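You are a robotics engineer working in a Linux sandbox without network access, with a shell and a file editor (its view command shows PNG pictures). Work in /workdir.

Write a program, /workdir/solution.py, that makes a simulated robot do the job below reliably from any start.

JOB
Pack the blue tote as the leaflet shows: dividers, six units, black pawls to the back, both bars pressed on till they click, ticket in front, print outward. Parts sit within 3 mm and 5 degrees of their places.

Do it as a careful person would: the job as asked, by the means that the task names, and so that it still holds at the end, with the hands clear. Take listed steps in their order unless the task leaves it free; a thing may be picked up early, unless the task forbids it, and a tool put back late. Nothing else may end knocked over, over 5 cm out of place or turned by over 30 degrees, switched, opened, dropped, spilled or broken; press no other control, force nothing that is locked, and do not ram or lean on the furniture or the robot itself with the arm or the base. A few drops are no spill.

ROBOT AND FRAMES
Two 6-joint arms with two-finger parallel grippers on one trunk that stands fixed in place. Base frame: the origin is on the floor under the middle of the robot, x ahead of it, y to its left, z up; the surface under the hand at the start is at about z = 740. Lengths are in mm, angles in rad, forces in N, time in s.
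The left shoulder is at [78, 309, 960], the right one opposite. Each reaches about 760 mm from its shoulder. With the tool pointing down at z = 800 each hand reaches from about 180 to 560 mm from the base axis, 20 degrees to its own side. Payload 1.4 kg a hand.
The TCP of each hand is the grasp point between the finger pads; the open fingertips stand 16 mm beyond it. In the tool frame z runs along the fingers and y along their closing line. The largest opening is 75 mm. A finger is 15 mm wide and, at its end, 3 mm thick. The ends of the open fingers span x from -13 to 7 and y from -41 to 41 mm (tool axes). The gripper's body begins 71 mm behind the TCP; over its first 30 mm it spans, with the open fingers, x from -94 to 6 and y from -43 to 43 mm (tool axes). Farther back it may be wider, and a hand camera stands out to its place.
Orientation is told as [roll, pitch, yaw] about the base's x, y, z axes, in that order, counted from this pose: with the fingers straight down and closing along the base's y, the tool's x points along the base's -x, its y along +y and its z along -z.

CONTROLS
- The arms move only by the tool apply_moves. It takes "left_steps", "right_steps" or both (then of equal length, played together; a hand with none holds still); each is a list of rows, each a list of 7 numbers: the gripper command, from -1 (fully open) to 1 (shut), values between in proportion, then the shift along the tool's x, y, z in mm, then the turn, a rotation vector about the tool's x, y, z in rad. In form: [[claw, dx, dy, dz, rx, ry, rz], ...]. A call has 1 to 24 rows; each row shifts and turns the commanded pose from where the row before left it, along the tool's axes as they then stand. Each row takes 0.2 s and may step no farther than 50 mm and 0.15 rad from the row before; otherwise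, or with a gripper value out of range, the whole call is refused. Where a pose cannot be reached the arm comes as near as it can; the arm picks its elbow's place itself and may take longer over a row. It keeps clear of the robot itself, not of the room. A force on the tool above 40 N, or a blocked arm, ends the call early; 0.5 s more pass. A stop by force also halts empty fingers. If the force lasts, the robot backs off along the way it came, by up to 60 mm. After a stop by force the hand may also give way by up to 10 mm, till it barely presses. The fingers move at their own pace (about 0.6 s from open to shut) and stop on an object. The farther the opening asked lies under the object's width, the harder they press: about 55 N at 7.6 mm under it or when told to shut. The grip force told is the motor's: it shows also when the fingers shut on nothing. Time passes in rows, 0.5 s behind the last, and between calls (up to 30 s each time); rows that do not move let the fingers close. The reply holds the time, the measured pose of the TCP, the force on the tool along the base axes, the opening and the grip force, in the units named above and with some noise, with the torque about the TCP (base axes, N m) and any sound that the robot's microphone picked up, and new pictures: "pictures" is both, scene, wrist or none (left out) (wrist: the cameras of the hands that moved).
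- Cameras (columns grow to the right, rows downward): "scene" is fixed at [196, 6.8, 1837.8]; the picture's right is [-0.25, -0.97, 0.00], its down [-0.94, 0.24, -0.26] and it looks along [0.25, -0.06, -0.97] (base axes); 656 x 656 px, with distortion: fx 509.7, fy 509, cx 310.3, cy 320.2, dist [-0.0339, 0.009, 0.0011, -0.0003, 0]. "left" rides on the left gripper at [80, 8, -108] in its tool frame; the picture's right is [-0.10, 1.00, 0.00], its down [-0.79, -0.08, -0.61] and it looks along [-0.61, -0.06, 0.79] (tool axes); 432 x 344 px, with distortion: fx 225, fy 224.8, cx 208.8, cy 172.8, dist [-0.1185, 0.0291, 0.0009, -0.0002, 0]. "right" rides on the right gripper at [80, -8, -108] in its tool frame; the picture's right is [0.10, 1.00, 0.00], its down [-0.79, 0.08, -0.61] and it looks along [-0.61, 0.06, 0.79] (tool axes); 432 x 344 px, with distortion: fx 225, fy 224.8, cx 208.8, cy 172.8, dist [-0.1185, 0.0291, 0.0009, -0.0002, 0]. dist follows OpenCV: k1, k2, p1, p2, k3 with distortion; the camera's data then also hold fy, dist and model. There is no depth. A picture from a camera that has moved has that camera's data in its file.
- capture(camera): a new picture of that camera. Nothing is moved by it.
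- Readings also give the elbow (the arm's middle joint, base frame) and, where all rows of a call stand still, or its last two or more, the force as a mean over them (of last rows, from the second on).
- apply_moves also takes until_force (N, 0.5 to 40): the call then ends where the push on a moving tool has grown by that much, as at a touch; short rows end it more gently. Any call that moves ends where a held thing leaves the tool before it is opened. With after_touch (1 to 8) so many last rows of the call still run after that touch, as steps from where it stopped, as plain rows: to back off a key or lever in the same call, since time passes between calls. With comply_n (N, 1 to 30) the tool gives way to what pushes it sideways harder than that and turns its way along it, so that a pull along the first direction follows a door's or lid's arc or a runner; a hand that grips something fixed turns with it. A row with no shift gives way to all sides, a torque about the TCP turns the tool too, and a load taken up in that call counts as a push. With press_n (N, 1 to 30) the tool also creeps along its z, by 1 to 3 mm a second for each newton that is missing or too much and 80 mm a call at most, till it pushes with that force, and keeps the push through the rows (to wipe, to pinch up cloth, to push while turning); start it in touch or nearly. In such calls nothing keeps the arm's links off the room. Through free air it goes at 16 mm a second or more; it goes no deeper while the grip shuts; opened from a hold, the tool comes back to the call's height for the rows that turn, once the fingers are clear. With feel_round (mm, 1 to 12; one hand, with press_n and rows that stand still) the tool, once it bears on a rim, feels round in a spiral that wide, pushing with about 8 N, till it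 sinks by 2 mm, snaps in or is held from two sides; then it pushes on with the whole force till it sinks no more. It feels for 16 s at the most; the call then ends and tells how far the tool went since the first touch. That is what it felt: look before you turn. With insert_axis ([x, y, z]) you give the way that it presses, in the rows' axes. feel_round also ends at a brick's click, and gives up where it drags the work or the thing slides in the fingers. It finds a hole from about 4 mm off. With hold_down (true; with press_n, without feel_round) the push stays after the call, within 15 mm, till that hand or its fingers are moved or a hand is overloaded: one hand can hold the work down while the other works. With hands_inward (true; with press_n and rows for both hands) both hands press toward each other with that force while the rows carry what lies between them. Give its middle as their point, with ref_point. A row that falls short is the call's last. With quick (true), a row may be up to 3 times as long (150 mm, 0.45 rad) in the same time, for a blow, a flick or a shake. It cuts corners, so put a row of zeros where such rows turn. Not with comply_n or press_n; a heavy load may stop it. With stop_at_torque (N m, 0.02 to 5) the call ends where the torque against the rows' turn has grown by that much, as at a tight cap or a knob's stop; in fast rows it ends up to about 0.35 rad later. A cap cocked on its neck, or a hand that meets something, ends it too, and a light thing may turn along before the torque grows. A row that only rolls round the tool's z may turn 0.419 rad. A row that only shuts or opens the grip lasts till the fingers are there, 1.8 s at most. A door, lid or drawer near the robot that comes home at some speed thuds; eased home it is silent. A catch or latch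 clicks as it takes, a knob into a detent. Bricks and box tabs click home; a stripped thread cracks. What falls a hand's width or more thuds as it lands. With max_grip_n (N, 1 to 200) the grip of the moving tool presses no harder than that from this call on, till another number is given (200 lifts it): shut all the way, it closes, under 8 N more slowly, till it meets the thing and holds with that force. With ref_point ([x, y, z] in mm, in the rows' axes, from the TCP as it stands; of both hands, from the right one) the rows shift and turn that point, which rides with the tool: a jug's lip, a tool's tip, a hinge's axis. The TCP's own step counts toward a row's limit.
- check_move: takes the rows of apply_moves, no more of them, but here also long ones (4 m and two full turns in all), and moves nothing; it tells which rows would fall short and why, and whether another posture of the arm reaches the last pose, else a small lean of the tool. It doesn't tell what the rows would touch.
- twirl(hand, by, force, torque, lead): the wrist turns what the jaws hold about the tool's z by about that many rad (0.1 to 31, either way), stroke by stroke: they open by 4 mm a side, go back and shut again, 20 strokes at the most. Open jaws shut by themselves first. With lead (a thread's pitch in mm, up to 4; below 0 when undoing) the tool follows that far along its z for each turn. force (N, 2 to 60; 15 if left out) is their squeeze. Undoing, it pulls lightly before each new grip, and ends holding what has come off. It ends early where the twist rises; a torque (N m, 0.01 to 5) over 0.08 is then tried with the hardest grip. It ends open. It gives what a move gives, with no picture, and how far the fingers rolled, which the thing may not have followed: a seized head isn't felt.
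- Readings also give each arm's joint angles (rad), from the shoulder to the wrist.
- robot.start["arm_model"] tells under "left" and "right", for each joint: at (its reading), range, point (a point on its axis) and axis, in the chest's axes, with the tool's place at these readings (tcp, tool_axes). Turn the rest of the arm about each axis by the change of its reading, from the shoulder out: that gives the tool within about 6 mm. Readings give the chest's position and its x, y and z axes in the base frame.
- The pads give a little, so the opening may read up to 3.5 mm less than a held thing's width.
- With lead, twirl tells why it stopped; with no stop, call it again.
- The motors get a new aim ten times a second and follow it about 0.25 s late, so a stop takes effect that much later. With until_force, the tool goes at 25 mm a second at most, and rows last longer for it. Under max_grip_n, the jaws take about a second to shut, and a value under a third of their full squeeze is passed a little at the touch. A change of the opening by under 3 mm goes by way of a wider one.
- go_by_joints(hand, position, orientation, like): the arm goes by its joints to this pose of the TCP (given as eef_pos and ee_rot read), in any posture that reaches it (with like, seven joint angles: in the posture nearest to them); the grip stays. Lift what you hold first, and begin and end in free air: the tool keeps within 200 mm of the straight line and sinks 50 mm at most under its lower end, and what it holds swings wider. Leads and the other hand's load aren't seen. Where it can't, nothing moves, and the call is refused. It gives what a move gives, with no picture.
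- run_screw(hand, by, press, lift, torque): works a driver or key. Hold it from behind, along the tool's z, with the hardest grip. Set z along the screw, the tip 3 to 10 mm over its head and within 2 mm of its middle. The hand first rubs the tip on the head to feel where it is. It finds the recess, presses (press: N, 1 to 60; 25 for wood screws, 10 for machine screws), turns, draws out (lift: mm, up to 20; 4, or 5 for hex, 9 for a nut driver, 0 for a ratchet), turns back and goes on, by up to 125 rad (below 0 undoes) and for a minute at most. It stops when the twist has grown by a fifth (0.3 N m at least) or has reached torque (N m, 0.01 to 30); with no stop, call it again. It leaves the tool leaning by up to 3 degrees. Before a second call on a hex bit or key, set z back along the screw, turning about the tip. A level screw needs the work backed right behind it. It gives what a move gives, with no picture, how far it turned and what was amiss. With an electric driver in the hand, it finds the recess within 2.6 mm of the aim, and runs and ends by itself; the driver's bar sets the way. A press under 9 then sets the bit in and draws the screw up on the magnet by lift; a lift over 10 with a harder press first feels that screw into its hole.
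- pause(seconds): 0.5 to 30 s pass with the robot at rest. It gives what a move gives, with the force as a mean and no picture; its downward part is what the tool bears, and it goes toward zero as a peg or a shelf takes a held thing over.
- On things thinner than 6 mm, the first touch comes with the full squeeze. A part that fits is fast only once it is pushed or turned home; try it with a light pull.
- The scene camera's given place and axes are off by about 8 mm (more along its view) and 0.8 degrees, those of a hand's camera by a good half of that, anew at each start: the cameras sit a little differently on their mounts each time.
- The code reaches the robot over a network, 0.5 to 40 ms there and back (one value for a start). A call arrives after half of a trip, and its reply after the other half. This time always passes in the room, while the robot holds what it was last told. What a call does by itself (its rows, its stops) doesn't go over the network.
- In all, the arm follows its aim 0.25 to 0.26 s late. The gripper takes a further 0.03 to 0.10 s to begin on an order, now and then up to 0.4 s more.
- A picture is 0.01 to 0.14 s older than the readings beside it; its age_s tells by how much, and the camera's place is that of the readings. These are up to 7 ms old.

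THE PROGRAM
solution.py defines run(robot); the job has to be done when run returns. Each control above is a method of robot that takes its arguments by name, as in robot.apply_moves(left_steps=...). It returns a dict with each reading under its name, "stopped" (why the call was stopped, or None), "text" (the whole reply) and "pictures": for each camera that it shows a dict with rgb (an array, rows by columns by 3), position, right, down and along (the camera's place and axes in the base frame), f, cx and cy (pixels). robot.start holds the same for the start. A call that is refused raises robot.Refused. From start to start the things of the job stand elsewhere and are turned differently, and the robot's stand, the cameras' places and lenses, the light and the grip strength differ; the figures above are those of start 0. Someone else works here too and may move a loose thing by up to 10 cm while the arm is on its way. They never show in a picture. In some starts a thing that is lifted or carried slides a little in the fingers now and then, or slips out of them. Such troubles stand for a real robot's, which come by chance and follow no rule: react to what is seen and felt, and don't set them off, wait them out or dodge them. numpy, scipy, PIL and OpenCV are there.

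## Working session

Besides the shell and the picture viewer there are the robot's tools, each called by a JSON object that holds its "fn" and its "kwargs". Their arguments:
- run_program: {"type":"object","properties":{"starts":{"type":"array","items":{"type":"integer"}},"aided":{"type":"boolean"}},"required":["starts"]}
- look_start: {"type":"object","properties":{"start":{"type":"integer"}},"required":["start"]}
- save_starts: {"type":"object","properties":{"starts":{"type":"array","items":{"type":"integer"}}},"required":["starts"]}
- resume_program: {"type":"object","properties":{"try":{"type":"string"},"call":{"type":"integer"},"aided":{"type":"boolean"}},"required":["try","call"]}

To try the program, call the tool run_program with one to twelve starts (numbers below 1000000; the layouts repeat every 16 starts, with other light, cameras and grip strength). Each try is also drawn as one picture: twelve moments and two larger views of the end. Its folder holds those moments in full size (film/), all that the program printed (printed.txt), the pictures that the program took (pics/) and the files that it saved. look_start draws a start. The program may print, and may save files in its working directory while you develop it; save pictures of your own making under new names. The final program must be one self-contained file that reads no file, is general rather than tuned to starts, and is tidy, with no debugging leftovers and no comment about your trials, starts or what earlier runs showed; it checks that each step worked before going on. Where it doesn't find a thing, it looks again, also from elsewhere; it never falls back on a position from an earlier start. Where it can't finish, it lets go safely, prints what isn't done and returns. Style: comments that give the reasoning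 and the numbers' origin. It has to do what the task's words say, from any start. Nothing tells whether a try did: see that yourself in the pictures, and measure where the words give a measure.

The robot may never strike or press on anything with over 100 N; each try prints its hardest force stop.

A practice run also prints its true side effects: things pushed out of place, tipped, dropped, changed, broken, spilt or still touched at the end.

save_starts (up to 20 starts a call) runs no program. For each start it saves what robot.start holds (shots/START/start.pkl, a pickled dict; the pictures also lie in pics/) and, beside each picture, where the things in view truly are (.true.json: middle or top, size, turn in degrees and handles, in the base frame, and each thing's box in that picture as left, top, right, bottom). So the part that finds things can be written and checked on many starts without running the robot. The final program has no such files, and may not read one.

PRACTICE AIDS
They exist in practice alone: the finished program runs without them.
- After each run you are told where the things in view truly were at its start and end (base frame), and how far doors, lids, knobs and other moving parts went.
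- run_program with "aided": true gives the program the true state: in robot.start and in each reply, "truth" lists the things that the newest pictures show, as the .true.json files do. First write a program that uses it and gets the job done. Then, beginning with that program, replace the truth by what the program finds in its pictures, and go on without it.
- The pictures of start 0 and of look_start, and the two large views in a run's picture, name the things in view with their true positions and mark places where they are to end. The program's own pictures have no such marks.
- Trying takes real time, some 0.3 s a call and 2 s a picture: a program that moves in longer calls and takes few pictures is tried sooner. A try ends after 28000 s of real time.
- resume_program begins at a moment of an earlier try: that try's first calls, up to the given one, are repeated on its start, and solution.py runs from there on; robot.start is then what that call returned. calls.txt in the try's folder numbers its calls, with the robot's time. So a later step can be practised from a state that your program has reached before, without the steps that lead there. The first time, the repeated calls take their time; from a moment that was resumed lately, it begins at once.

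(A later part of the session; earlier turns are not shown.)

```bash
cd /workdir; cat src/d_arm.py src/e_bench.py
```

```text
# ----------------------------------------------------------------------------
# The arms: where they truly are, and how to bring them to a pose
# ----------------------------------------------------------------------------

# Friction: a joint moves once its command is this far (rad) from the band's middle.
FRICTION = np.array([6.5, 26.5, 17.5, 22.5, 19.5, 14.0]) * 1e-3
BAND_MIDDLE = np.array([-0.5, -4.5, -1.5, -1.5, -0.5, 0.0]) * 1e-3
STIFFNESS = np.array([80, 80, 80, 10, 10, 10.0])  # N m per rad
LEAST_STEP = np.array([0.7, 1.5, 6.0, 1.5, 1.5, 1.5]) * 1e-3  # smaller ones come out by chance
RELUCTANCE = np.array([30, 0, 150, 30, 30, 15.0])  # mm per rad: the elbow is the coarsest to trim
# How links depart from their motors, fitted to hand-camera poses: bend per N m of
# weight, and backlash (the link trails the motor's last motion).
BEND = np.array([0.0, 0.8, 2.5, 1.3, 10.0, 0.0]) * 1e-3
BACKLASH = np.array([2.9, 1.3, 0.0, 1.2, 2.5, 2.5]) * 1e-3
OFFSET_SIGMA = np.array([10, 10, 10, 60, 35, 45]) * 1e-3  # the task: mostly 2 to 6 degrees
SLOP_SIGMA = np.array([1.0, 0.8, 0.8, 1.5, 1.5, 3.0]) * 1e-3  # what the fit leaves
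STAND_PITCH = -0.013
OPEN = 75.0


class Trouble(Exception):
    """A step did not work."""


def tool_reading(reply, name):
    return pose(reply[name + "_eef_pos"],
                Rotation.from_euler("xyz", reply[name + "_ee_rot"]).as_matrix() @ DOWN)


class HandPart:
    """A finger (sign 1 or -1: its side along the tool's y) or the palm (sign 0)."""

    def __init__(self, arm, sign):
        self.arm, self.sign, self.name = arm, sign, f"{arm.name} hand {sign}"
        self.shape = finger_shape(sign, sign == arm.side) if sign else palm_shape(arm.side)

    def locate(self):
        tool, motion = self.arm.locate()
        return tool @ pose((0, self.sign * self.arm.opening / 2, 0)), motion

    @property
    def frame(self):
        return self.locate()[0]


class Arm:
    def __init__(self, rig, name):
        self.rig, self.belief, self.name, self.side = rig, rig.belief, name, SIDE[name]
        start = rig.robot.start
        self.offsets = self.belief.add(OFFSET_SIGMA)
        self.stand_error = self.belief.add([2.5, 3.5, 2.5, 0.002, 0.004, 0.002])
        # The task has the fingertips off by only some millimetres, so the shoulder's
        # place makes up for most of what the wrist's offset does on its 230 mm lever.
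        self.belief.tie(self.stand_error, self.offsets.start + 3, [230, 0, -45, 0, 0, 0])
        self.bend = self.belief.add(0.3 * BEND + 3e-4)
        self.backlash = self.belief.add(np.array([1, 0.5, 0.3, 1, 1, 3]) * 1e-3)
        self.slop = self.belief.add(SLOP_SIGMA)
        self.mount_error = self.belief.add([4, 3, 5, 0.008, 0.008, 0.008])
        self.command = tool_reading(start, name)
        self.mount = inv(self.command) @ camera_pose(start["pictures"][name])
        self.joints = inverse(self.side, self.command)
        self.play = np.zeros(6)  # -1 to 1: the side of its backlash that each motor is on
        self.opening, self.asked_opening = start[name + "_gripper_width"], OPEN
        self.middle, self.friction = BAND_MIDDLE, FRICTION
        self.force, self.held, self.adrift = np.zeros(3), None, False
        self.parts = [HandPart(self, sign) for sign in (1, -1, 0)]

    def advance(self, joints):
        step = joints - self.joints
        self.play = np.clip(self.play + step / 0.003, -1, 1)
        # The unexplained error is new after a joint has gone some 0.15 rad.
        self.belief.fade(self.slop, np.exp(-abs(step) / 0.15), SLOP_SIGMA)
        self.joints = joints

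    def read(self, reply):
        reading = tool_reading(reply, self.name)
        self.advance(inverse(self.side, reading))
        self.opening = reply[self.name + "_gripper_width"]
        self.force = np.array(reply[self.name + "_ft_force"])

    def true_joints(self, joints, play):
        mean = self.belief.mean
        weight = gravity_torques(*forward(self.side, joints))
        return (joints + mean[self.offsets] + mean[self.slop] + (BEND + mean[self.bend]) * weight
                - (BACKLASH + mean[self.backlash]) * play), weight

    def stand(self):
        nominal = pose(shoulder(self.side), rot((0, STAND_PITCH, 0)))
        stand, motion = self.belief.frame(np.eye(4), None, nominal, self.stand_error)
        return stand @ pose(-shoulder(self.side)), motion

    def locate(self, joints=None, play=None):
        """The tool's true pose, and its motion by the unknowns."""
        joints = self.joints if joints is None else joints
        play = self.play if play is None else play
        angles, weight = self.true_joints(joints, play)
        tool, points, directions = forward(self.side, angles)
        base, motion = self.stand()
        directions = directions @ base[:3, :3].T
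        twists = np.c_[np.cross(place(base, points), directions), directions].T
        motion[:, self.offsets] = motion[:, self.slop] = twists
        motion[:, self.bend] = twists * weight
        motion[:, self.backlash] = -twists * play
        return base @ tool, motion

    @property
    def tool(self):
        return self.locate()[0]

    def locate_camera(self):
        return self.belief.frame(*self.locate(), self.mount, self.mount_error)

    def view(self, picture):
        """A picture tells the camera's read pose more finely than a reply tells the tool's."""
        self.advance(inverse(self.side, camera_pose(picture) @ inv(self.mount)))
        return View(picture, self.locate_camera)

    def joints_for(self, tool, play=0.0):
        """The readings at which the tool truly has this pose."""
        angles = inverse(self.side, inv(self.stand()[0]) @ tool)
        joints = angles - self.belief.mean[self.offsets]
        return joints + angles - self.true_joints(joints, play)[0]

    def margin(self, tools):
        return joint_margin(inverse(self.side, inv(self.stand()[0]) @ tools) - self.belief.mean[self.offsets])

    def outline(self, opening, signs=(1, -1, 0)):
        """Points on the hand's parts, in the tool's frame."""
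        return np.concatenate([part.shape.outline + (0, part.sign * opening / 2, 0)
                               for part in self.parts if part.sign in signs])

    def balls(self, joints):
        """Centres and radii of balls that cover the arm: its links first, then the hand."""
        tool, points, _ = forward(self.side, joints + self.belief.mean[self.offsets])
        tool, points = self.stand()[0] @ tool, place(self.stand()[0], points)
        links = [np.linspace(points[k], points[k + 1], n) for k, n in ((1, 6), (2, 6), (3, 2))]
        hand = place(tool, [(-44, 0, -125), (-65, 0, -80), (-10, 0, -85), (-20, 0, -35), (0, 0, 0),
                            (45, 0, -122), (86, 0, -118)])
        return np.concatenate(links + [hand]), np.r_[[45] * 6, [42] * 6, 40, 40, 45, 65, 65, 60, 42, 25, 30]

    def rows_to(self, joints):
        """Rows that take the command to these joint angles, each within a row's limits."""
        goal = forward(self.side, joints)[0]
        turn = rotvec(self.command[:3, :3].T @ goal[:3, :3])
        shift = goal[:3, 3] - self.command[:3, 3]
        count = int(max(np.linalg.norm(shift) / 49, np.linalg.norm(turn) / 0.148)) + 1
        rows = [[self.claw, *((self.command[:3, :3] @ rot(turn * k / count)).T @ shift / count).tolist(),
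                 *(turn / count).tolist()] for k in range(count)]
        self.command = goal
        return rows

    def send(self, commands):
        """Play joint commands."""
        rows = [row for joints in commands for row in self.rows_to(joints)]
        for first in range(0, len(rows), 24):
            self.play_rows(rows[first:first + 24])

    def play_rows(self, rows):
        reply = self.rig.call("apply_moves", **{self.name + "_steps": rows})
        if reply["stopped"] or "commanded pose is now" in reply["text"] or "out of reach" in reply["text"]:
            self.command, self.adrift = tool_reading(reply, self.name), True
            if self.held and "left the tool" in reply["text"]:
                self.held.lose()
            raise Trouble(f"the {self.name} arm did not get there: {reply['stopped']}")

    def rehome(self):
        """After a stop the command is known only roughly; in free air this sets it anew."""
        self.command, self.adrift = forward(self.side, self.joints)[0], False
        angles = Rotation.from_matrix(self.command[:3, :3] @ DOWN).as_euler("xyz")
        with contextlib.suppress(self.rig.robot.Refused):
            self.rig.call("go_by_joints", hand=self.name, position=self.command[:3, 3].tolist(),
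                          orientation=angles.tolist())

    def follow(self, path, trust=np.inf):
        """Lead each moving joint by its friction; then return the command to the middle of
        the friction band, so that the arm does not creep. A miss of up to trust (mm) is put
        down to friction, a larger one to something in the way."""
        stale = np.exp(-abs(path[-1] - self.joints).max() / 0.6)
        self.middle = BAND_MIDDLE + stale * (self.middle - BAND_MIDDLE)
        commands, heading = [], np.zeros(6)
        for joints in path:
            moving = abs(joints - self.joints) > LEAST_STEP
            heading = np.where(moving, np.sign(joints - self.joints), heading)
            commands.append(joints + self.middle + self.friction * heading)
            self.advance(np.where(moving, joints, self.joints))
        self.send(commands + 2 * commands[-1:] + [path[-1] + self.middle])
        if np.linalg.norm((forward(self.side, path[-1])[0] - forward(self.side, self.joints)[0])[:3, 3]) < trust:
            self.learn(path[-1] - self.joints, heading)

    def learn(self, miss, heading):
        """What is missed in free air tells where the friction band lies in this posture. A
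        miss that hardly moves the tool (under 70 mm per rad: a nearly straight elbow) is
        not chased, for the robot takes poses and not joint angles."""
        tool, motion = self.locate()
        twists = motion[:, self.offsets].T
        slopes = np.c_[twists[:, :3] + np.cross(twists[:, 3:], tool[:3, 3]), 150 * twists[:, 3:]]
        felt = slopes @ slopes.T
        miss = np.linalg.solve(felt + 70**2 * np.eye(6), felt @ miss) * abs(heading)
        miss *= 0.02 / max(abs(miss).max(), 0.02)
        self.middle = np.clip(self.middle + 0.6 * miss, -FRICTION - 0.01, FRICTION + 0.01)
        self.friction = np.clip(self.friction + 0.25 * miss * heading, 0.7 * FRICTION, 1.4 * FRICTION)

    def relax(self):
        """Stop pushing."""
        self.send([self.joints + self.middle])

    def hovering(self, goal, height):
        """The pose from which the shoulder's lift alone comes down to goal by height."""
        joints = self.joints_for(goal)
        joints[1] -= height / np.linalg.norm((goal[:3, 3] - shoulder(self.side))[:2])
        return self.locate(joints, np.zeros(6))[0]

    def landing(self, goal, keys):
        """Where the shoulder's lift alone brings the key points (tool frame) level with
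        goal: the joints there, what the points and the tool's turn then miss, and how
        the joints change that."""
        joints, play = self.joints.copy(), np.where(np.arange(6) == 1, 1.0, self.play)
        for _ in range(3):
            tool, motion = self.locate(joints, play)
            twists, points = motion[:, self.offsets].T, place(tool, keys)
            slopes = twists[:, None, :3] + np.cross(twists[:, None, 3:], points)
            miss = place(goal, keys) - points
            joints[1] += miss[:, 2].mean() / slopes[1, :, 2].mean()
        # Uneven height counts less than a miss sideways, a turn like a miss at 40 mm.
        miss = np.r_[(miss * (1, 1, 0.25)).ravel(), 40 * rotvec(goal[:3, :3] @ tool[:3, :3].T)]
        return joints, miss, np.c_[(slopes * (1, 1, 0.25)).reshape(6, -1), 40 * twists[:, 3:]].T

    def aim(self, goal, keys, tolerance):
        """Trim the hovering arm for a landing. Joints that stand still keep their angles
        exactly, so this is far finer than a straight move of all joints."""
        for _ in range(7):
            _, miss, slopes = self.landing(goal, keys)
            if abs(miss[:-3]).max() < tolerance:
                return True
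            used = np.ones(6, bool)
            for _ in range(2):  # the second time without the steps that are too small to make
                step = np.linalg.lstsq(np.r_[slopes * used, np.diag(RELUCTANCE)], np.r_[miss, np.zeros(6)], None)[0]
                used &= (abs(step) > LEAST_STEP) | (np.arange(6) == 1)
            step[1] = 0.0
            if not step[used].any():
                break
            self.follow([self.joints + step * used])
        return False

    def land(self, goal, keys, beyond):
        """Come down by the shoulder alone, and lean on what is met as if to go beyond (mm)."""
        joints = self.landing(shifted(goal, -beyond * UP), keys)[0]
        count = int(abs(joints[1] - self.joints[1]) / 0.006) + 1
        self.follow(np.linspace(self.joints, joints, count + 1)[1:], trust=0)

    def push(self, point, force):
        """Bear down on point with this force (N). Each joint is led by the twist of its own
        spring: a command that merely lies deeper would bend the soft wrist and push sideways."""
        twists = self.locate()[1][:, self.offsets].T
        torques = -1e-3 * force * (twists[:, :3] + np.cross(twists[:, 3:], point))[:, 2]
        lead = torques / STIFFNESS + self.friction * np.clip(torques / STIFFNESS / self.friction, -1, 1)
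        self.send([self.joints + self.middle + share * lead for share in (0.5, 0.8, 1, 1, 1)])

    def line_path(self, goal, step=20.0, start=None):
        """Straight in the room, to a true pose."""
        start = self.tool if start is None else start
        turn, shift = rotvec(start[:3, :3].T @ goal[:3, :3]), goal[:3, 3] - start[:3, 3]
        count = int(max(np.linalg.norm(shift), 300 * np.linalg.norm(turn)) / step) + 2
        shares = np.sin(0.5 * np.pi * np.arange(1, count + 1) / count)
        poses = [pose(start[:3, 3] + s * shift, start[:3, :3] @ rot(s * turn)) for s in shares]
        path, play, last = [], self.play, self.joints_for(start, self.play)
        for tool in poses:
            play = np.clip(play + (self.joints_for(tool, play) - last) / 0.003, -1, 1)
            last = self.joints_for(tool, play)
            path.append(last)
        return path

    def tool_for(self, frame):
        """The tool's pose that brings what it holds to frame."""
        return frame @ inv(self.held.frame) @ self.tool

    def move(self, goal, step=20.0, trust=np.inf):
        self.follow(self.line_path(goal, step), trust)

    def set_opening(self, opening):
        self.asked_opening = opening
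        self.play_rows([[self.claw, 0, 0, 0, 0, 0, 0]])

    @property
    def claw(self):
        return float(np.clip(1 - 2 * self.asked_opening / OPEN, -1, 1))


def joint_path(corners, step):
    """Straight legs in joint space, each with a gentle start and end."""
    legs = []
    for start, goal in zip(corners, corners[1:]):
        count = int(abs(goal - start).max() / step * 1.4) + 2
        shares = 0.5 - 0.5 * np.cos(np.pi * np.arange(1, count + 1) / count)
        legs.append(start + shares[:, None] * (goal - start))
    return np.concatenate(legs)


class Rig:
    """The robot with its cameras, and the belief about it and about the things."""

    def __init__(self, robot):
        self.robot, self.belief = robot, Belief()
        self.arms = {name: Arm(self, name) for name in SIDE}
        self.heard = ""

    def call(self, control, **arguments):
        reply = getattr(self.robot, control)(**arguments)
        for arm in self.arms.values():
            arm.read(reply)
        self.heard += reply["text"]
        return reply


# ----------------------------------------------------------------------------
# The bench: what stands where, looking at it, and moving clear of it
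# ----------------------------------------------------------------------------

TUCKED = np.array([0.0, 0.0, 1.75, 1.25, np.pi / 2, 0.0])  # hand high, near the shoulder
PARK_SWING = -0.9  # rad outward: the arm then hides nothing from the scene camera


class Bench(Rig):
    def __init__(self, robot):
        super().__init__(robot)
        self.left, self.right = self.arms["left"], self.arms["right"]
        self.scene_error = self.belief.add([5, 5, 10, 0.011, 0.011, 0.011])
        self.things = []
        self.shares = {}  # of each thing's edges that the last look found

    def add(self, kind, *arguments):
        self.things.append(kind(self.belief, *arguments))
        return self.things[-1]

    def located(self, but=()):
        return [thing for thing in self.things if thing.nominal is not None and thing not in but]

    def other(self, arm):
        return self.right if arm is self.left else self.left

    def picture(self, arm=None):
        """A new view from this arm's camera, or from the scene camera."""
        name = arm.name if arm else "scene"
        picture = self.robot.capture(camera=name)["pictures"][name]
        if arm:
            return arm.view(picture)
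        return View(picture, lambda: self.belief.frame(np.eye(4), None, camera_pose(picture), self.scene_error))

    def bodies(self, but=()):
        parts = [part for arm in self.arms.values() for part in arm.parts if part not in but]
        return [(thing.shape, thing.frame) for thing in self.located(but) + parts]

    def see(self, view, needed, helpers=(), accept=0.55):
        """Fit things to a view; true if all that are needed were found. The helpers pin
        the camera down, and are left out where they do not fit."""
        things, self.shares = [*needed, *helpers], {}
        while things:
            shares = observe(self.belief, view, things, lambda: self.bodies(things), accept)
            self.shares.update(shares)
            poor = [thing for thing, share in shares.items() if share < accept]
            if not poor:
                return bool(shares) and all(thing in shares for thing in needed)
            if all(thing in needed for thing in poor):
                break
            things = [thing for thing in things if thing in needed or thing not in poor]
        return False

    def gap(self, points, but=(), far=40.0):
        """The least distance of these points from the table and the things, up to far."""
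        least = min(far, points[:, 2].min() - TABLE_Z)
        for thing in self.located(but):
            if not isinstance(thing.carrier, Arm):
                local = place(inv(thing.frame), points)
                local = local[((local > thing.shape.low - least) & (local < thing.shape.high + least)).all(1)]
                if len(local):
                    least = min(least, thing.shape.distance(local).min())
        return least

    def arm_gap(self, arm, joints, other_joints=None):
        """The distance between the two arms."""
        other = self.other(arm)
        mine, radii = arm.balls(joints)
        theirs, other_radii = other.balls(other.joints if other_joints is None else other_joints)
        return (np.linalg.norm(mine[:, None] - theirs, axis=-1) - radii[:, None] - other_radii).min()

    def clearance(self, arm, joints):
        """The least distance of the arm, and of what it holds, from everything else."""
        tool = arm.locate(joints)[0]
        points = place(tool, arm.outline(max(arm.opening, arm.asked_opening)))
        if arm.held:
            load = place(tool @ inv(arm.tool) @ arm.held.frame, arm.held.shape.outline)
            centres, radii = self.other(arm).balls(self.other(arm).joints)
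            if (np.linalg.norm(load[::10, None] - centres, axis=-1) < radii + 10).any():
                return 0.0
            points = np.r_[points, load]
        links = arm.balls(joints)[0][6:14]
        return min(self.gap(points), self.gap(links, far=80.0) - 40, self.arm_gap(arm, joints))

    def route(self, arm, goal):
        """Corners in joint space of a clear way to goal: straight, or with the ends drawn in."""
        start = arm.joints
        needed = min(18.0, self.clearance(arm, start) - 2, self.clearance(arm, goal) - 2)
        draws = sorted(itertools.product((0, 0.15, 0.35, 0.65, 1), repeat=2), key=sum)
        for shares in draws:
            tucked = [np.r_[end[0], end[1:4] + share * (TUCKED - end)[1:4], end[4:]]
                      for end, share in zip((start, goal), shares) if share]
            corners = [start, *tucked, goal]
            if all(self.clearance(arm, joints) >= needed for joints in joint_path(corners, 0.07)):
                return corners
        return None

    def go(self, arm, goal):
        """Travel to these joint angles; the other arm makes room if it must."""
        corners = self.route(arm, goal) if self.arm_gap(arm, goal) > 15 else None
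        if not corners and self.park(self.other(arm)):
            corners = self.route(arm, goal)
        if not corners:
            raise Trouble(f"the {arm.name} arm has no clear way")
        if arm.adrift:
            arm.rehome()
        if abs(goal - arm.joints).max() > 0.02:
            arm.follow(joint_path(corners, 0.1))

    def travel(self, arm, tool):
        self.go(arm, arm.joints_for(tool))

    def park(self, arm):
        """True if the arm had to move."""
        goal = np.r_[PARK_SWING, TUCKED[1:]]
        corners = abs(arm.joints - goal).max() > 0.1 and self.route(arm, goal)
        if corners:
            arm.follow(joint_path(corners, 0.1))
        return bool(corners)

    def vantage(self, arm, target, yaw, distance, lean=0.0):
        """A clear tool pose, near this yaw and lean, that shows target just short of the
        fingertips (24 degrees off the tool's z; the tips are at 31)."""
        aim = arm.mount[:3, 3] + distance * np.array([-np.sin(24 * DEG), 0, np.cos(24 * DEG)])
        changes = itertools.product(np.arange(-90, 91, 15) * DEG, np.arange(-20, 61, 10) * DEG)
        for turn, more in sorted(changes, key=lambda change: np.hypot(change[0], 1.5 * change[1])):
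            axes = hand_axes(yaw + turn, lean + more)
            tool = pose(target - axes @ aim, axes)
            if arm.margin(tool) > 0.02 and self.gap(place(tool, arm.outline(OPEN))) > 22:
                return tool
        return None

    def view_from(self, arm, target, yaw, distance, lean=0.0):
        tool = self.vantage(arm, target, yaw, distance, lean)
        if tool is None:
            return None
        self.travel(arm, tool)
        return self.picture(arm)
```

```bash
cd /workdir; cat src/e_parts.py src/f_find.py src/g_hands.py
```

```text
# ----------------------------------------------------------------------------
# The parts, and the ways to grip them
# ----------------------------------------------------------------------------

LEANS = np.arange(-30, 61, 5) * DEG
TIP = np.array([0.0, 0.0, 16.5])  # the middle of the fingertips' ends, 13 mm wide


def grip_at(x, y, lowest, yaw, lean):
    """A tool pose with the fingertips' ends at x, y, their lower corner at this height."""
    axes = hand_axes(yaw, lean)
    return pose((x, y, lowest + 6.5 * abs(np.sin(lean))) - axes @ TIP, axes)


class Part(Thing):
    """grips are tool poses in the part's frame, each with its cost. width is what the
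    fingers close on, opening what they come down with."""

    def set_grips(self, rated, width, opening):
        self.costs, self.grips = (np.array(column) for column in zip(*rated))
        self.width, self.opening = width, opening

    def lose(self):
        """Its pose is unknown from now on; last_seen is where to start looking."""
        self.last_seen = self.frame
        if isinstance(self.carrier, Arm):
            self.carrier.held = None
        self.carrier = self.nominal = None

    def keys(self, arm):
        """The points that have to hit their places, in the frame of the tool that holds it."""
        return place(inv(arm.tool) @ self.frame, self.tips)

    def take(self, arm):
        """From now on it rides in this hand, squared up and centred by the fingers."""
        held = inv(arm.tool) @ self.frame
        held = pose(TIP, rot(self.squaring(held[:3, :3]))) @ pose(-TIP) @ held
        held[1, 3] = 0.0
        self.put(arm.tool @ held, [0.7, 0.25, 0.7, 0.006, 0.008, 0.006], arm)
        arm.held = self


class Strip(Part):
    """A divider, bar or ticket: pinched across, with the fingertips at one of these depths
    below its top. A shallow grip lets the hand lean farther, and so reach farther."""

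    spin = 0.03  # the flat pads leave it no turn about the fingers

    def __init__(self, belief, name, shape, depths):
        super().__init__(belief, name, shape)
        end, half, top = shape.high
        self.tips = np.array([(s * min(end, SOCKET_X), 0, shape.low[2]) for s in (1, -1)])
        rated = []
        for x, yaw, lean, depth in itertools.product(np.arange(-110, 111, 10.0), (0, np.pi), LEANS, depths):
            middle = x - depth * np.tan(lean) * np.cos(yaw) / 2  # of what the pads cover
            if abs(middle) < end - 18:
                rated.append(((middle / 55) ** 2 + (lean / 0.6) ** 2 + (1.5 - 1.5 * depth / depths[0]),
                              grip_at(x, 0, top - depth, yaw, lean)))
        self.set_grips(rated, 2 * half, 2 * half + 12)

    def squaring(self, axes):
        return np.cross(axes[:, 1], (0, np.sign(axes[1, 1]), 0))


class Unit(Part):
    """Gripped by its tube from any side; low on it, unless the pawl's cup is in the way."""

    spin = 1.0  # the round tube can roll between the pads

    def __init__(self, belief):
        super().__init__(belief, "unit", unit_shape())
        self.tips = np.c_[ring(0, 0, 25, 3), np.zeros(3)]
        rated = []
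        for lowest, yaw, lean in itertools.product((33.0, 39.5), np.arange(0, 360, 10) * DEG, LEANS):
            beyond = 9 * np.sin(lean) - 2  # so that the tube's axis crosses the pads
            rated.append(((lowest - 33) / 13 + (lean / 0.6) ** 2,
                          grip_at(beyond * np.cos(yaw), beyond * np.sin(yaw), lowest, yaw, lean)))
        self.set_grips(rated, 2 * TUBE_RADIUS, 2 * TUBE_RADIUS + 16)

    def squaring(self, axes):
        return np.cross(axes[:, 2], axes[:, 2] * (1, 0, 1))


# ----------------------------------------------------------------------------
# Finding the things
# ----------------------------------------------------------------------------

BENCH_MIDDLE = np.array([500.0, 0.0])  # of what both arms reach


def standing(shift, turn):
    """Sigmas of a thing that stands on something level."""
    return np.array([shift, shift, 0.3, 0.002, 0.002, turn])


class Survey(Bench):
    def __init__(self, robot):
        super().__init__(robot)
        self.tote, self.rack = self.add(Thing, "tote", tote_shape()), self.add(Thing, "rack", rack_shape())
        self.leaflet = self.add(Thing, "leaflet", leaflet_shape())
        self.long = self.add(Strip, "long divider", divider_shape(LONG), (22, 16, 11))
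        self.shorts = [self.add(Strip, "short divider", divider_shape(SHORT), (22, 16, 11)) for _ in range(2)]
        self.units = [self.add(Unit) for _ in range(6)]
        self.bars = [self.add(Strip, "bar", bar_shape(), (9.5,)) for _ in range(2)]
        self.ticket = self.add(Strip, "ticket", ticket_shape(), (20,))

    def survey(self):
        for name, arm in self.arms.items():
            self.see(arm.view(self.robot.start["pictures"][name]), arm.parts)
        overview = self.find_tote()
        self.expect_rack()
        self.see(overview, [self.tote], self.bars)  # the yellow bars give the rack roughly
        self.calibrate(self.left)
        self.find_units()
        self.park(self.left)
        self.calibrate(self.right)
        self.find_rack_parts()

    def looks(self, centre):
        """Views of the bench round centre, from ever other places. The scene camera's comes
        first, unless it stands so low that the things hide each other."""
        if self.robot.start["pictures"]["scene"]["along"][2] < -0.7:
            for arm in sorted(self.arms.values(), key=lambda arm: -arm.side * arm.tool[1, 3]):
                self.park(arm)
            yield self.picture()
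        for x, y, yaw in ((0, 0, 0), (110, 0, 20), (-110, 0, -20), (0, 200, 0), (0, -200, 0), (0, 0, 60)):
            target = np.r_[centre[:2] + (x, y), TABLE_Z + 20]
            arm = self.left if target[1] > -50 else self.right
            view = self.view_from(arm, target, yaw * arm.side * DEG, 360, 5 * DEG)
            if view:
                if self.tote.nominal is not None:
                    self.see(view, [], [self.tote])
                yield view

    def find_tote(self):
        for view in self.looks(BENCH_MIDDLE):
            for likeness, frame in sweep(view, self.tote.shape, TABLE_Z, BENCH_MIDDLE, 280,
                                         np.arange(-24, 25, 6) * DEG, [])[:2]:
                self.tote.put(frame, standing(25, 0.05))
                if likeness > 0.25 and self.see(view, [self.tote]):
                    return view
            self.tote.nominal = None
        raise Trouble("the tote was not found")

    def expect_rack(self):
        """Rack and leaflet belong to the packing station, as the tote's place does."""
        station = flat(*self.tote.frame[:2, 3], TABLE_Z)
        self.leaflet.put(station, np.zeros(6))
        self.rack.put(shifted(station, (*RACK_FROM_TOTE, 0)), standing(15, 0.02))
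        on_rack = [(self.long, 0, LONG_ROW, RACK_TOP, 0), (self.ticket, *TICKET_CLIP, RACK_TOP, np.pi / 2)]
        on_rack += [(bar, 0, row, RACK_TOP, 0) for bar, row in zip(self.bars, BAR_ROWS)]
        for thing, *at in on_rack:
            thing.put(self.rack.frame @ flat(*at), standing(3, 0.015), self.rack)

    def calibrate(self, arm):
        """Views of the tote in unlike postures tell how the arm departs from its readings."""
        good = 0
        for yaw, lean, distance in ((0, 10, 290), (-55, 15, 260), (45, 15, 260), (0, 35, 260),
                                    (-30, 0, 300), (20, 25, 300), (-80, 20, 260)):
            target = place(self.tote.frame, (-20, 30 * arm.side, 40))
            view = self.view_from(arm, target, yaw * arm.side * DEG, distance, lean * DEG)
            if view and self.see(view, [self.tote], accept=0.65):
                self.see(view, arm.parts)
                good += 1
            if good == 4:
                return
        if good < 2:
            raise Trouble(f"the {arm.name} hand's camera does not find the tote")

    def find_rack_parts(self):
        """A view along the dividers tells their rows, one from the side how far along they stand."""
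        arm, known = self.right, [self.long, self.ticket, *self.bars]
        for x, yaw, lean in ((-30, 0, 0), (10, 80, 10), (10, 10, 0), (0, 60, 10)):
            view = self.view_from(arm, place(self.rack.frame, (x, 45, 50)), yaw * DEG, 250, lean * DEG)
            if view:
                self.rack.unsettle(standing(2, 0.004))
                self.see(view, [], [self.rack, self.tote, *known])
                places = [self.rack.frame @ flat(SHORT_X - 10, y, RACK_TOP) for y in np.arange(16, 100, 7)]
                for short in self.shorts:
                    if short.nominal is None:
                        self.choose(view, short, places, [10, 4, 0.3, 0.004, 0.002, 0.035], self.rack)
                    else:
                        short.unsettle([8, 0.5, 0, 0, 0, 0.005])
                        self.see(view, [short])
            if yaw > 45 and all(short.nominal is not None for short in self.shorts):
                break

    def choose(self, view, thing, frames, sigmas, carrier=None):
        """Of several guesses, keep the one that ends best on the picture's edges, but not on
        those of another thing."""
        before, ends = self.belief.copy(), []
        for frame in frames:
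            thing.put(frame, sigmas, carrier)
            if self.stands_alone(thing) and self.see(view, [thing], accept=0.62) and self.stands_alone(thing):
                ends.append((view.fit.rating, thing.nominal, self.belief.copy()))
            self.belief.restore(before)
        _, thing.nominal, state = max(ends, key=lambda end: end[0], default=(0, None, before))
        self.belief.restore(state)
        return bool(ends)

    def stands_alone(self, thing):
        return self.gap(place(thing.frame, [(0, 0, thing.shape.high[2] - 2)]), [thing]) > 6

    def find_units(self, centre=None):
        """Give each unit that is not located one of the likely places."""
        lost = [unit for unit in self.units if unit.nominal is None]
        shape = self.units[0].shape
        centre = place(self.tote.frame, (50, 290, 0)) if centre is None else centre
        for view in self.looks(centre):
            for likeness, frame in sweep(view, shape, TABLE_Z, centre, 280, np.arange(8) * 45 * DEG, []):
                if lost and likeness > 0.45 and self.gap(place(frame, [(0, 0, 45)])) > 30:
                    for likeness, frame in sweep(view, shape, TABLE_Z, frame[:3, 3], 14, np.arange(24) * 15 * DEG, [])[:1]:
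                        lost[0].put(frame, standing(4, 0.12))
                        if likeness > 0.62:
                            self.see(view, lost[:1])
                            lost.pop(0).unsettle(standing(2, 0.03))
                        else:
                            lost[0].nominal = None
            if not lost:
                return
        raise Trouble("a unit was not found")

    def find_lost(self):
        for part in self.things:
            if part.nominal is None:
                self.search(part)

    def search(self, part):
        if part in self.units:
            return self.find_units(part.last_seen[:3, 3])
        raise Trouble(f"the {part.name} was not found")


# ----------------------------------------------------------------------------
# Picking parts up and setting them down
# ----------------------------------------------------------------------------

RISE = 78.0  # mm: lifts a part from the tote's floor, or from the rack, clear of everything


def raised(frame, height):
    return shifted(frame, height * UP)


class Relief:
    """A height map with 1 mm cells round a place: it tests many grips at once, each with
    its way down from above."""

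    HALF = 300

    def __init__(self, centre, bodies):
        self.corner = centre[:2] - self.HALF
        self.heights = np.full((2 * self.HALF,) * 2, TABLE_Z, np.float32)
        solids = [place(frame, corners) for shape, frame in bodies for corners in shape.corners]
        for points in sorted(solids, key=lambda points: points[:, 2].max()):
            outline = cv2.convexHull(np.rint(points[:, :2] - self.corner).astype(np.int32))
            cv2.fillConvexPoly(self.heights, outline, points[:, 2].max())

    def clears(self, tools, points, beside, above):
        """For each tool pose, whether its points keep these distances (mm)."""
        disc = cv2.getStructuringElement(cv2.MORPH_ELLIPSE, (2 * beside + 1,) * 2)
        placed = points @ tools[:, :3, :3].transpose(0, 2, 1) + tools[:, None, :3, 3]
        x, y = np.clip(placed[..., :2] - self.corner + 0.5, 0, 2 * self.HALF - 1).astype(int).T
        return (placed[..., 2].T > cv2.dilate(self.heights, disc)[y, x] + above).all(0)


class Hands(Survey):
    def rate(self, arm, part, frame):
        """Each grip's cost with the part at frame: low where the joints have room, infinite
        out of reach or where the hand does not fit. The fingers are better known than the
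        camera, so they may pass closer."""
        tools = frame @ part.grips
        margin = np.minimum(arm.margin(tools), arm.margin(pose(RISE * UP) @ tools))
        good = margin > 0.02
        if good.any():
            others = [(thing.shape, thing.frame) for thing in self.located([part])]
            relief = Relief(frame[:3, 3], others + [(part.shape, frame)])
            good[good] = relief.clears(tools[good], arm.outline(part.opening, (1, -1)), 3, 2)
            good[good] = relief.clears(tools[good], arm.outline(0, (0,)), 8, 8)
        return np.where(good, (part.costs + 0.12 / (abs(margin) + 0.05)) / 2, np.inf)

    def confirm(self, arm, part, shift):
        """Look whether a part that stands free is still where it was, give or take shift (mm)."""
        part.unsettle(standing(shift, shift / 100))
        self.tote.unsettle(standing(0.5, 0.002))
        return self.see(self.picture(arm), [part], [self.tote, self.rack], 0.5)

    def pick(self, arm, part, grip):
        arm.set_opening(OPEN)
        self.travel(arm, raised(part.frame @ grip, RISE))
        seen = self.confirm(arm, part, 2.5)
        if seen:
            arm.set_opening(part.opening)
            arm.move(raised(part.frame @ grip, 34))
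            seen = self.confirm(arm, part, 0.7) or self.shares.get(part, 1) > 0.3
        if not seen:
            part.lose()
            raise Trouble(f"the {part.name} is not where it was")
        arm.move(arm.hovering(part.frame @ grip, 5), 8)
        arm.aim(part.frame @ grip, TIP[None], 1.2)
        arm.land(part.frame @ grip, TIP[None], 0)
        arm.set_opening(0)
        part.take(arm)
        # The pads give, so the opening reads up to 3.5 mm under the width.
        if not -4 < arm.opening - part.width < 2:
            part.lose()
            raise Trouble(f"the fingers did not close on the {part.name}")
        arm.move(raised(arm.tool, RISE), 12)

    def watch(self, arm, tool, target, yaw):
        """Have the other hand's camera look at target from the side, clear of this tool pose."""
        watcher, joints = self.other(arm), arm.joints_for(tool)
        for distance in (230, 260, 300, 340, 380, 420):
            vantage = self.vantage(watcher, target, yaw, distance, 30 * DEG)
            if vantage is not None and self.arm_gap(watcher, watcher.joints_for(vantage), joints) > 35:
                self.travel(watcher, vantage)
                return [watcher, arm]
        return [arm]

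    def look_at(self, part, cameras):
        """Fit a part and the tote, each in whichever picture shows it. True if the part was
        found, None if it is hidden from all these cameras."""
        shares = []
        for camera in cameras:
            self.see(self.picture(camera), [], [part, self.tote], 0.6)
            shares += [self.shares[part]] if part in self.shares else []
        return max(shares) >= 0.6 if shares else None

    def look_at_load(self, arm, cameras, slide):
        """The load may have slid by so many mm in the fingers, and turned by as many degrees.
        Where it is hidden, it is taken to sit as it was last seen."""
        part = arm.held
        self.tote.unsettle(standing(0.7, 0.003))
        for share in (1, 3):
            part.unsettle(share * slide * np.array([1, 0.03, 1, 0.03 * DEG, DEG, part.spin * DEG]))
            if self.look_at(part, cameras) in (True, None):
                return
        raise Trouble(f"the {part.name} is not seen in the hand")

    def target(self, arm, goal, height=0.0):
        """The tool's pose that has its load this high over goal, which is in the tote's frame."""
        return arm.tool_for(raised(self.tote.frame @ goal, height))

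    def misfit(self, part, goal):
        """How far each of the part's tips is from its place, along the tote's axes."""
        return place(inv(self.tote.frame) @ part.frame, part.tips) - place(goal, part.tips)

    def approach(self, arm, goal, hover, beyond, cameras, aside=np.eye(4)):
        """Land the load at goal from a hover so many mm over it, or over a place aside of it."""
        part, lane = arm.held, aside @ goal
        self.travel(arm, self.target(arm, lane, max(25, TOTE_RIM + 20 - place(goal, part.tips)[0, 2])))
        self.look_at_load(arm, cameras, 3.0)
        arm.move(arm.hovering(self.target(arm, lane), hover), 10)
        self.look_at_load(arm, cameras, 1.0)
        arm.aim(self.target(arm, goal), part.keys(arm), 0.6)
        arm.land(self.target(arm, goal), part.keys(arm), beyond)

    def thread(self, arm, goal):
        """Slide the load down its guides in short strokes, each begun in line, till it stops.
        A whole stroke against a stop leans on it with only some 5 N."""
        end = np.inf
        while end > -5 and self.misfit(arm.held, goal)[:, 2].max() < end + 6:
            misfit = self.misfit(arm.held, goal)
            if abs(misfit[:, :2]).max() > 1.4:
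                arm.move(self.target(arm, goal, misfit[:, 2].mean()), trust=3.5)
            end = max(misfit[:, 2].mean() - 14, -5)
            arm.move(self.target(arm, goal, end), 4, trust=3.5)

    def release(self, arm, frame, sigmas, carrier):
        """Let go of the load, which is then expected at frame, and rise clear of it."""
        part, arm.held = arm.held, None
        part.put(frame, sigmas, carrier)
        arm.relax()
        arm.set_opening(part.opening)
        arm.move(raised(arm.tool, 55), 12)
        arm.set_opening(OPEN)

    def press(self, point, forces):
        """Press on a point (tote's frame) with shut fingertips, harder step by step; true if
        something snapped. The hand that can stand most upright does it, as a leaning wrist
        gives way."""
        options = []
        for arm, yaw, lean in itertools.product(self.arms.values(), (-25, 0, 25), LEANS[LEANS >= 0]):
            tool = grip_at(*place(self.tote.frame, point), yaw * DEG, lean)
            margin = arm.margin(np.array([tool, raised(tool, 40)])).min()
            if margin > 0.05:
                options.append((lean + 0.06 / margin + abs(yaw) / 500, arm, inv(self.tote.frame) @ tool))
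        _, arm, tool = min(options, key=lambda option: option[0])
        arm.set_opening(0)
        self.travel(arm, raised(self.tote.frame @ tool, 40))
        self.tote.unsettle(standing(1, 0.003))
        self.see(self.picture(arm), [self.tote])
        arm.move(arm.hovering(self.tote.frame @ tool, 7), 12)
        arm.aim(self.tote.frame @ tool, TIP[None], 1.2)
        arm.land(self.tote.frame @ tool, TIP[None], 3)
        self.heard = ""
        for force in forces:
            if not self.snapped():
                arm.push(place(arm.tool, TIP), force)
        arm.relax()
        arm.move(raised(arm.tool, 40), trust=0)
        arm.set_opening(OPEN)
        self.tote.unsettle(standing(2, 0.01))
        return self.snapped()

    def snapped(self):
        return "snap" in self.heard or "click" in self.heard
```

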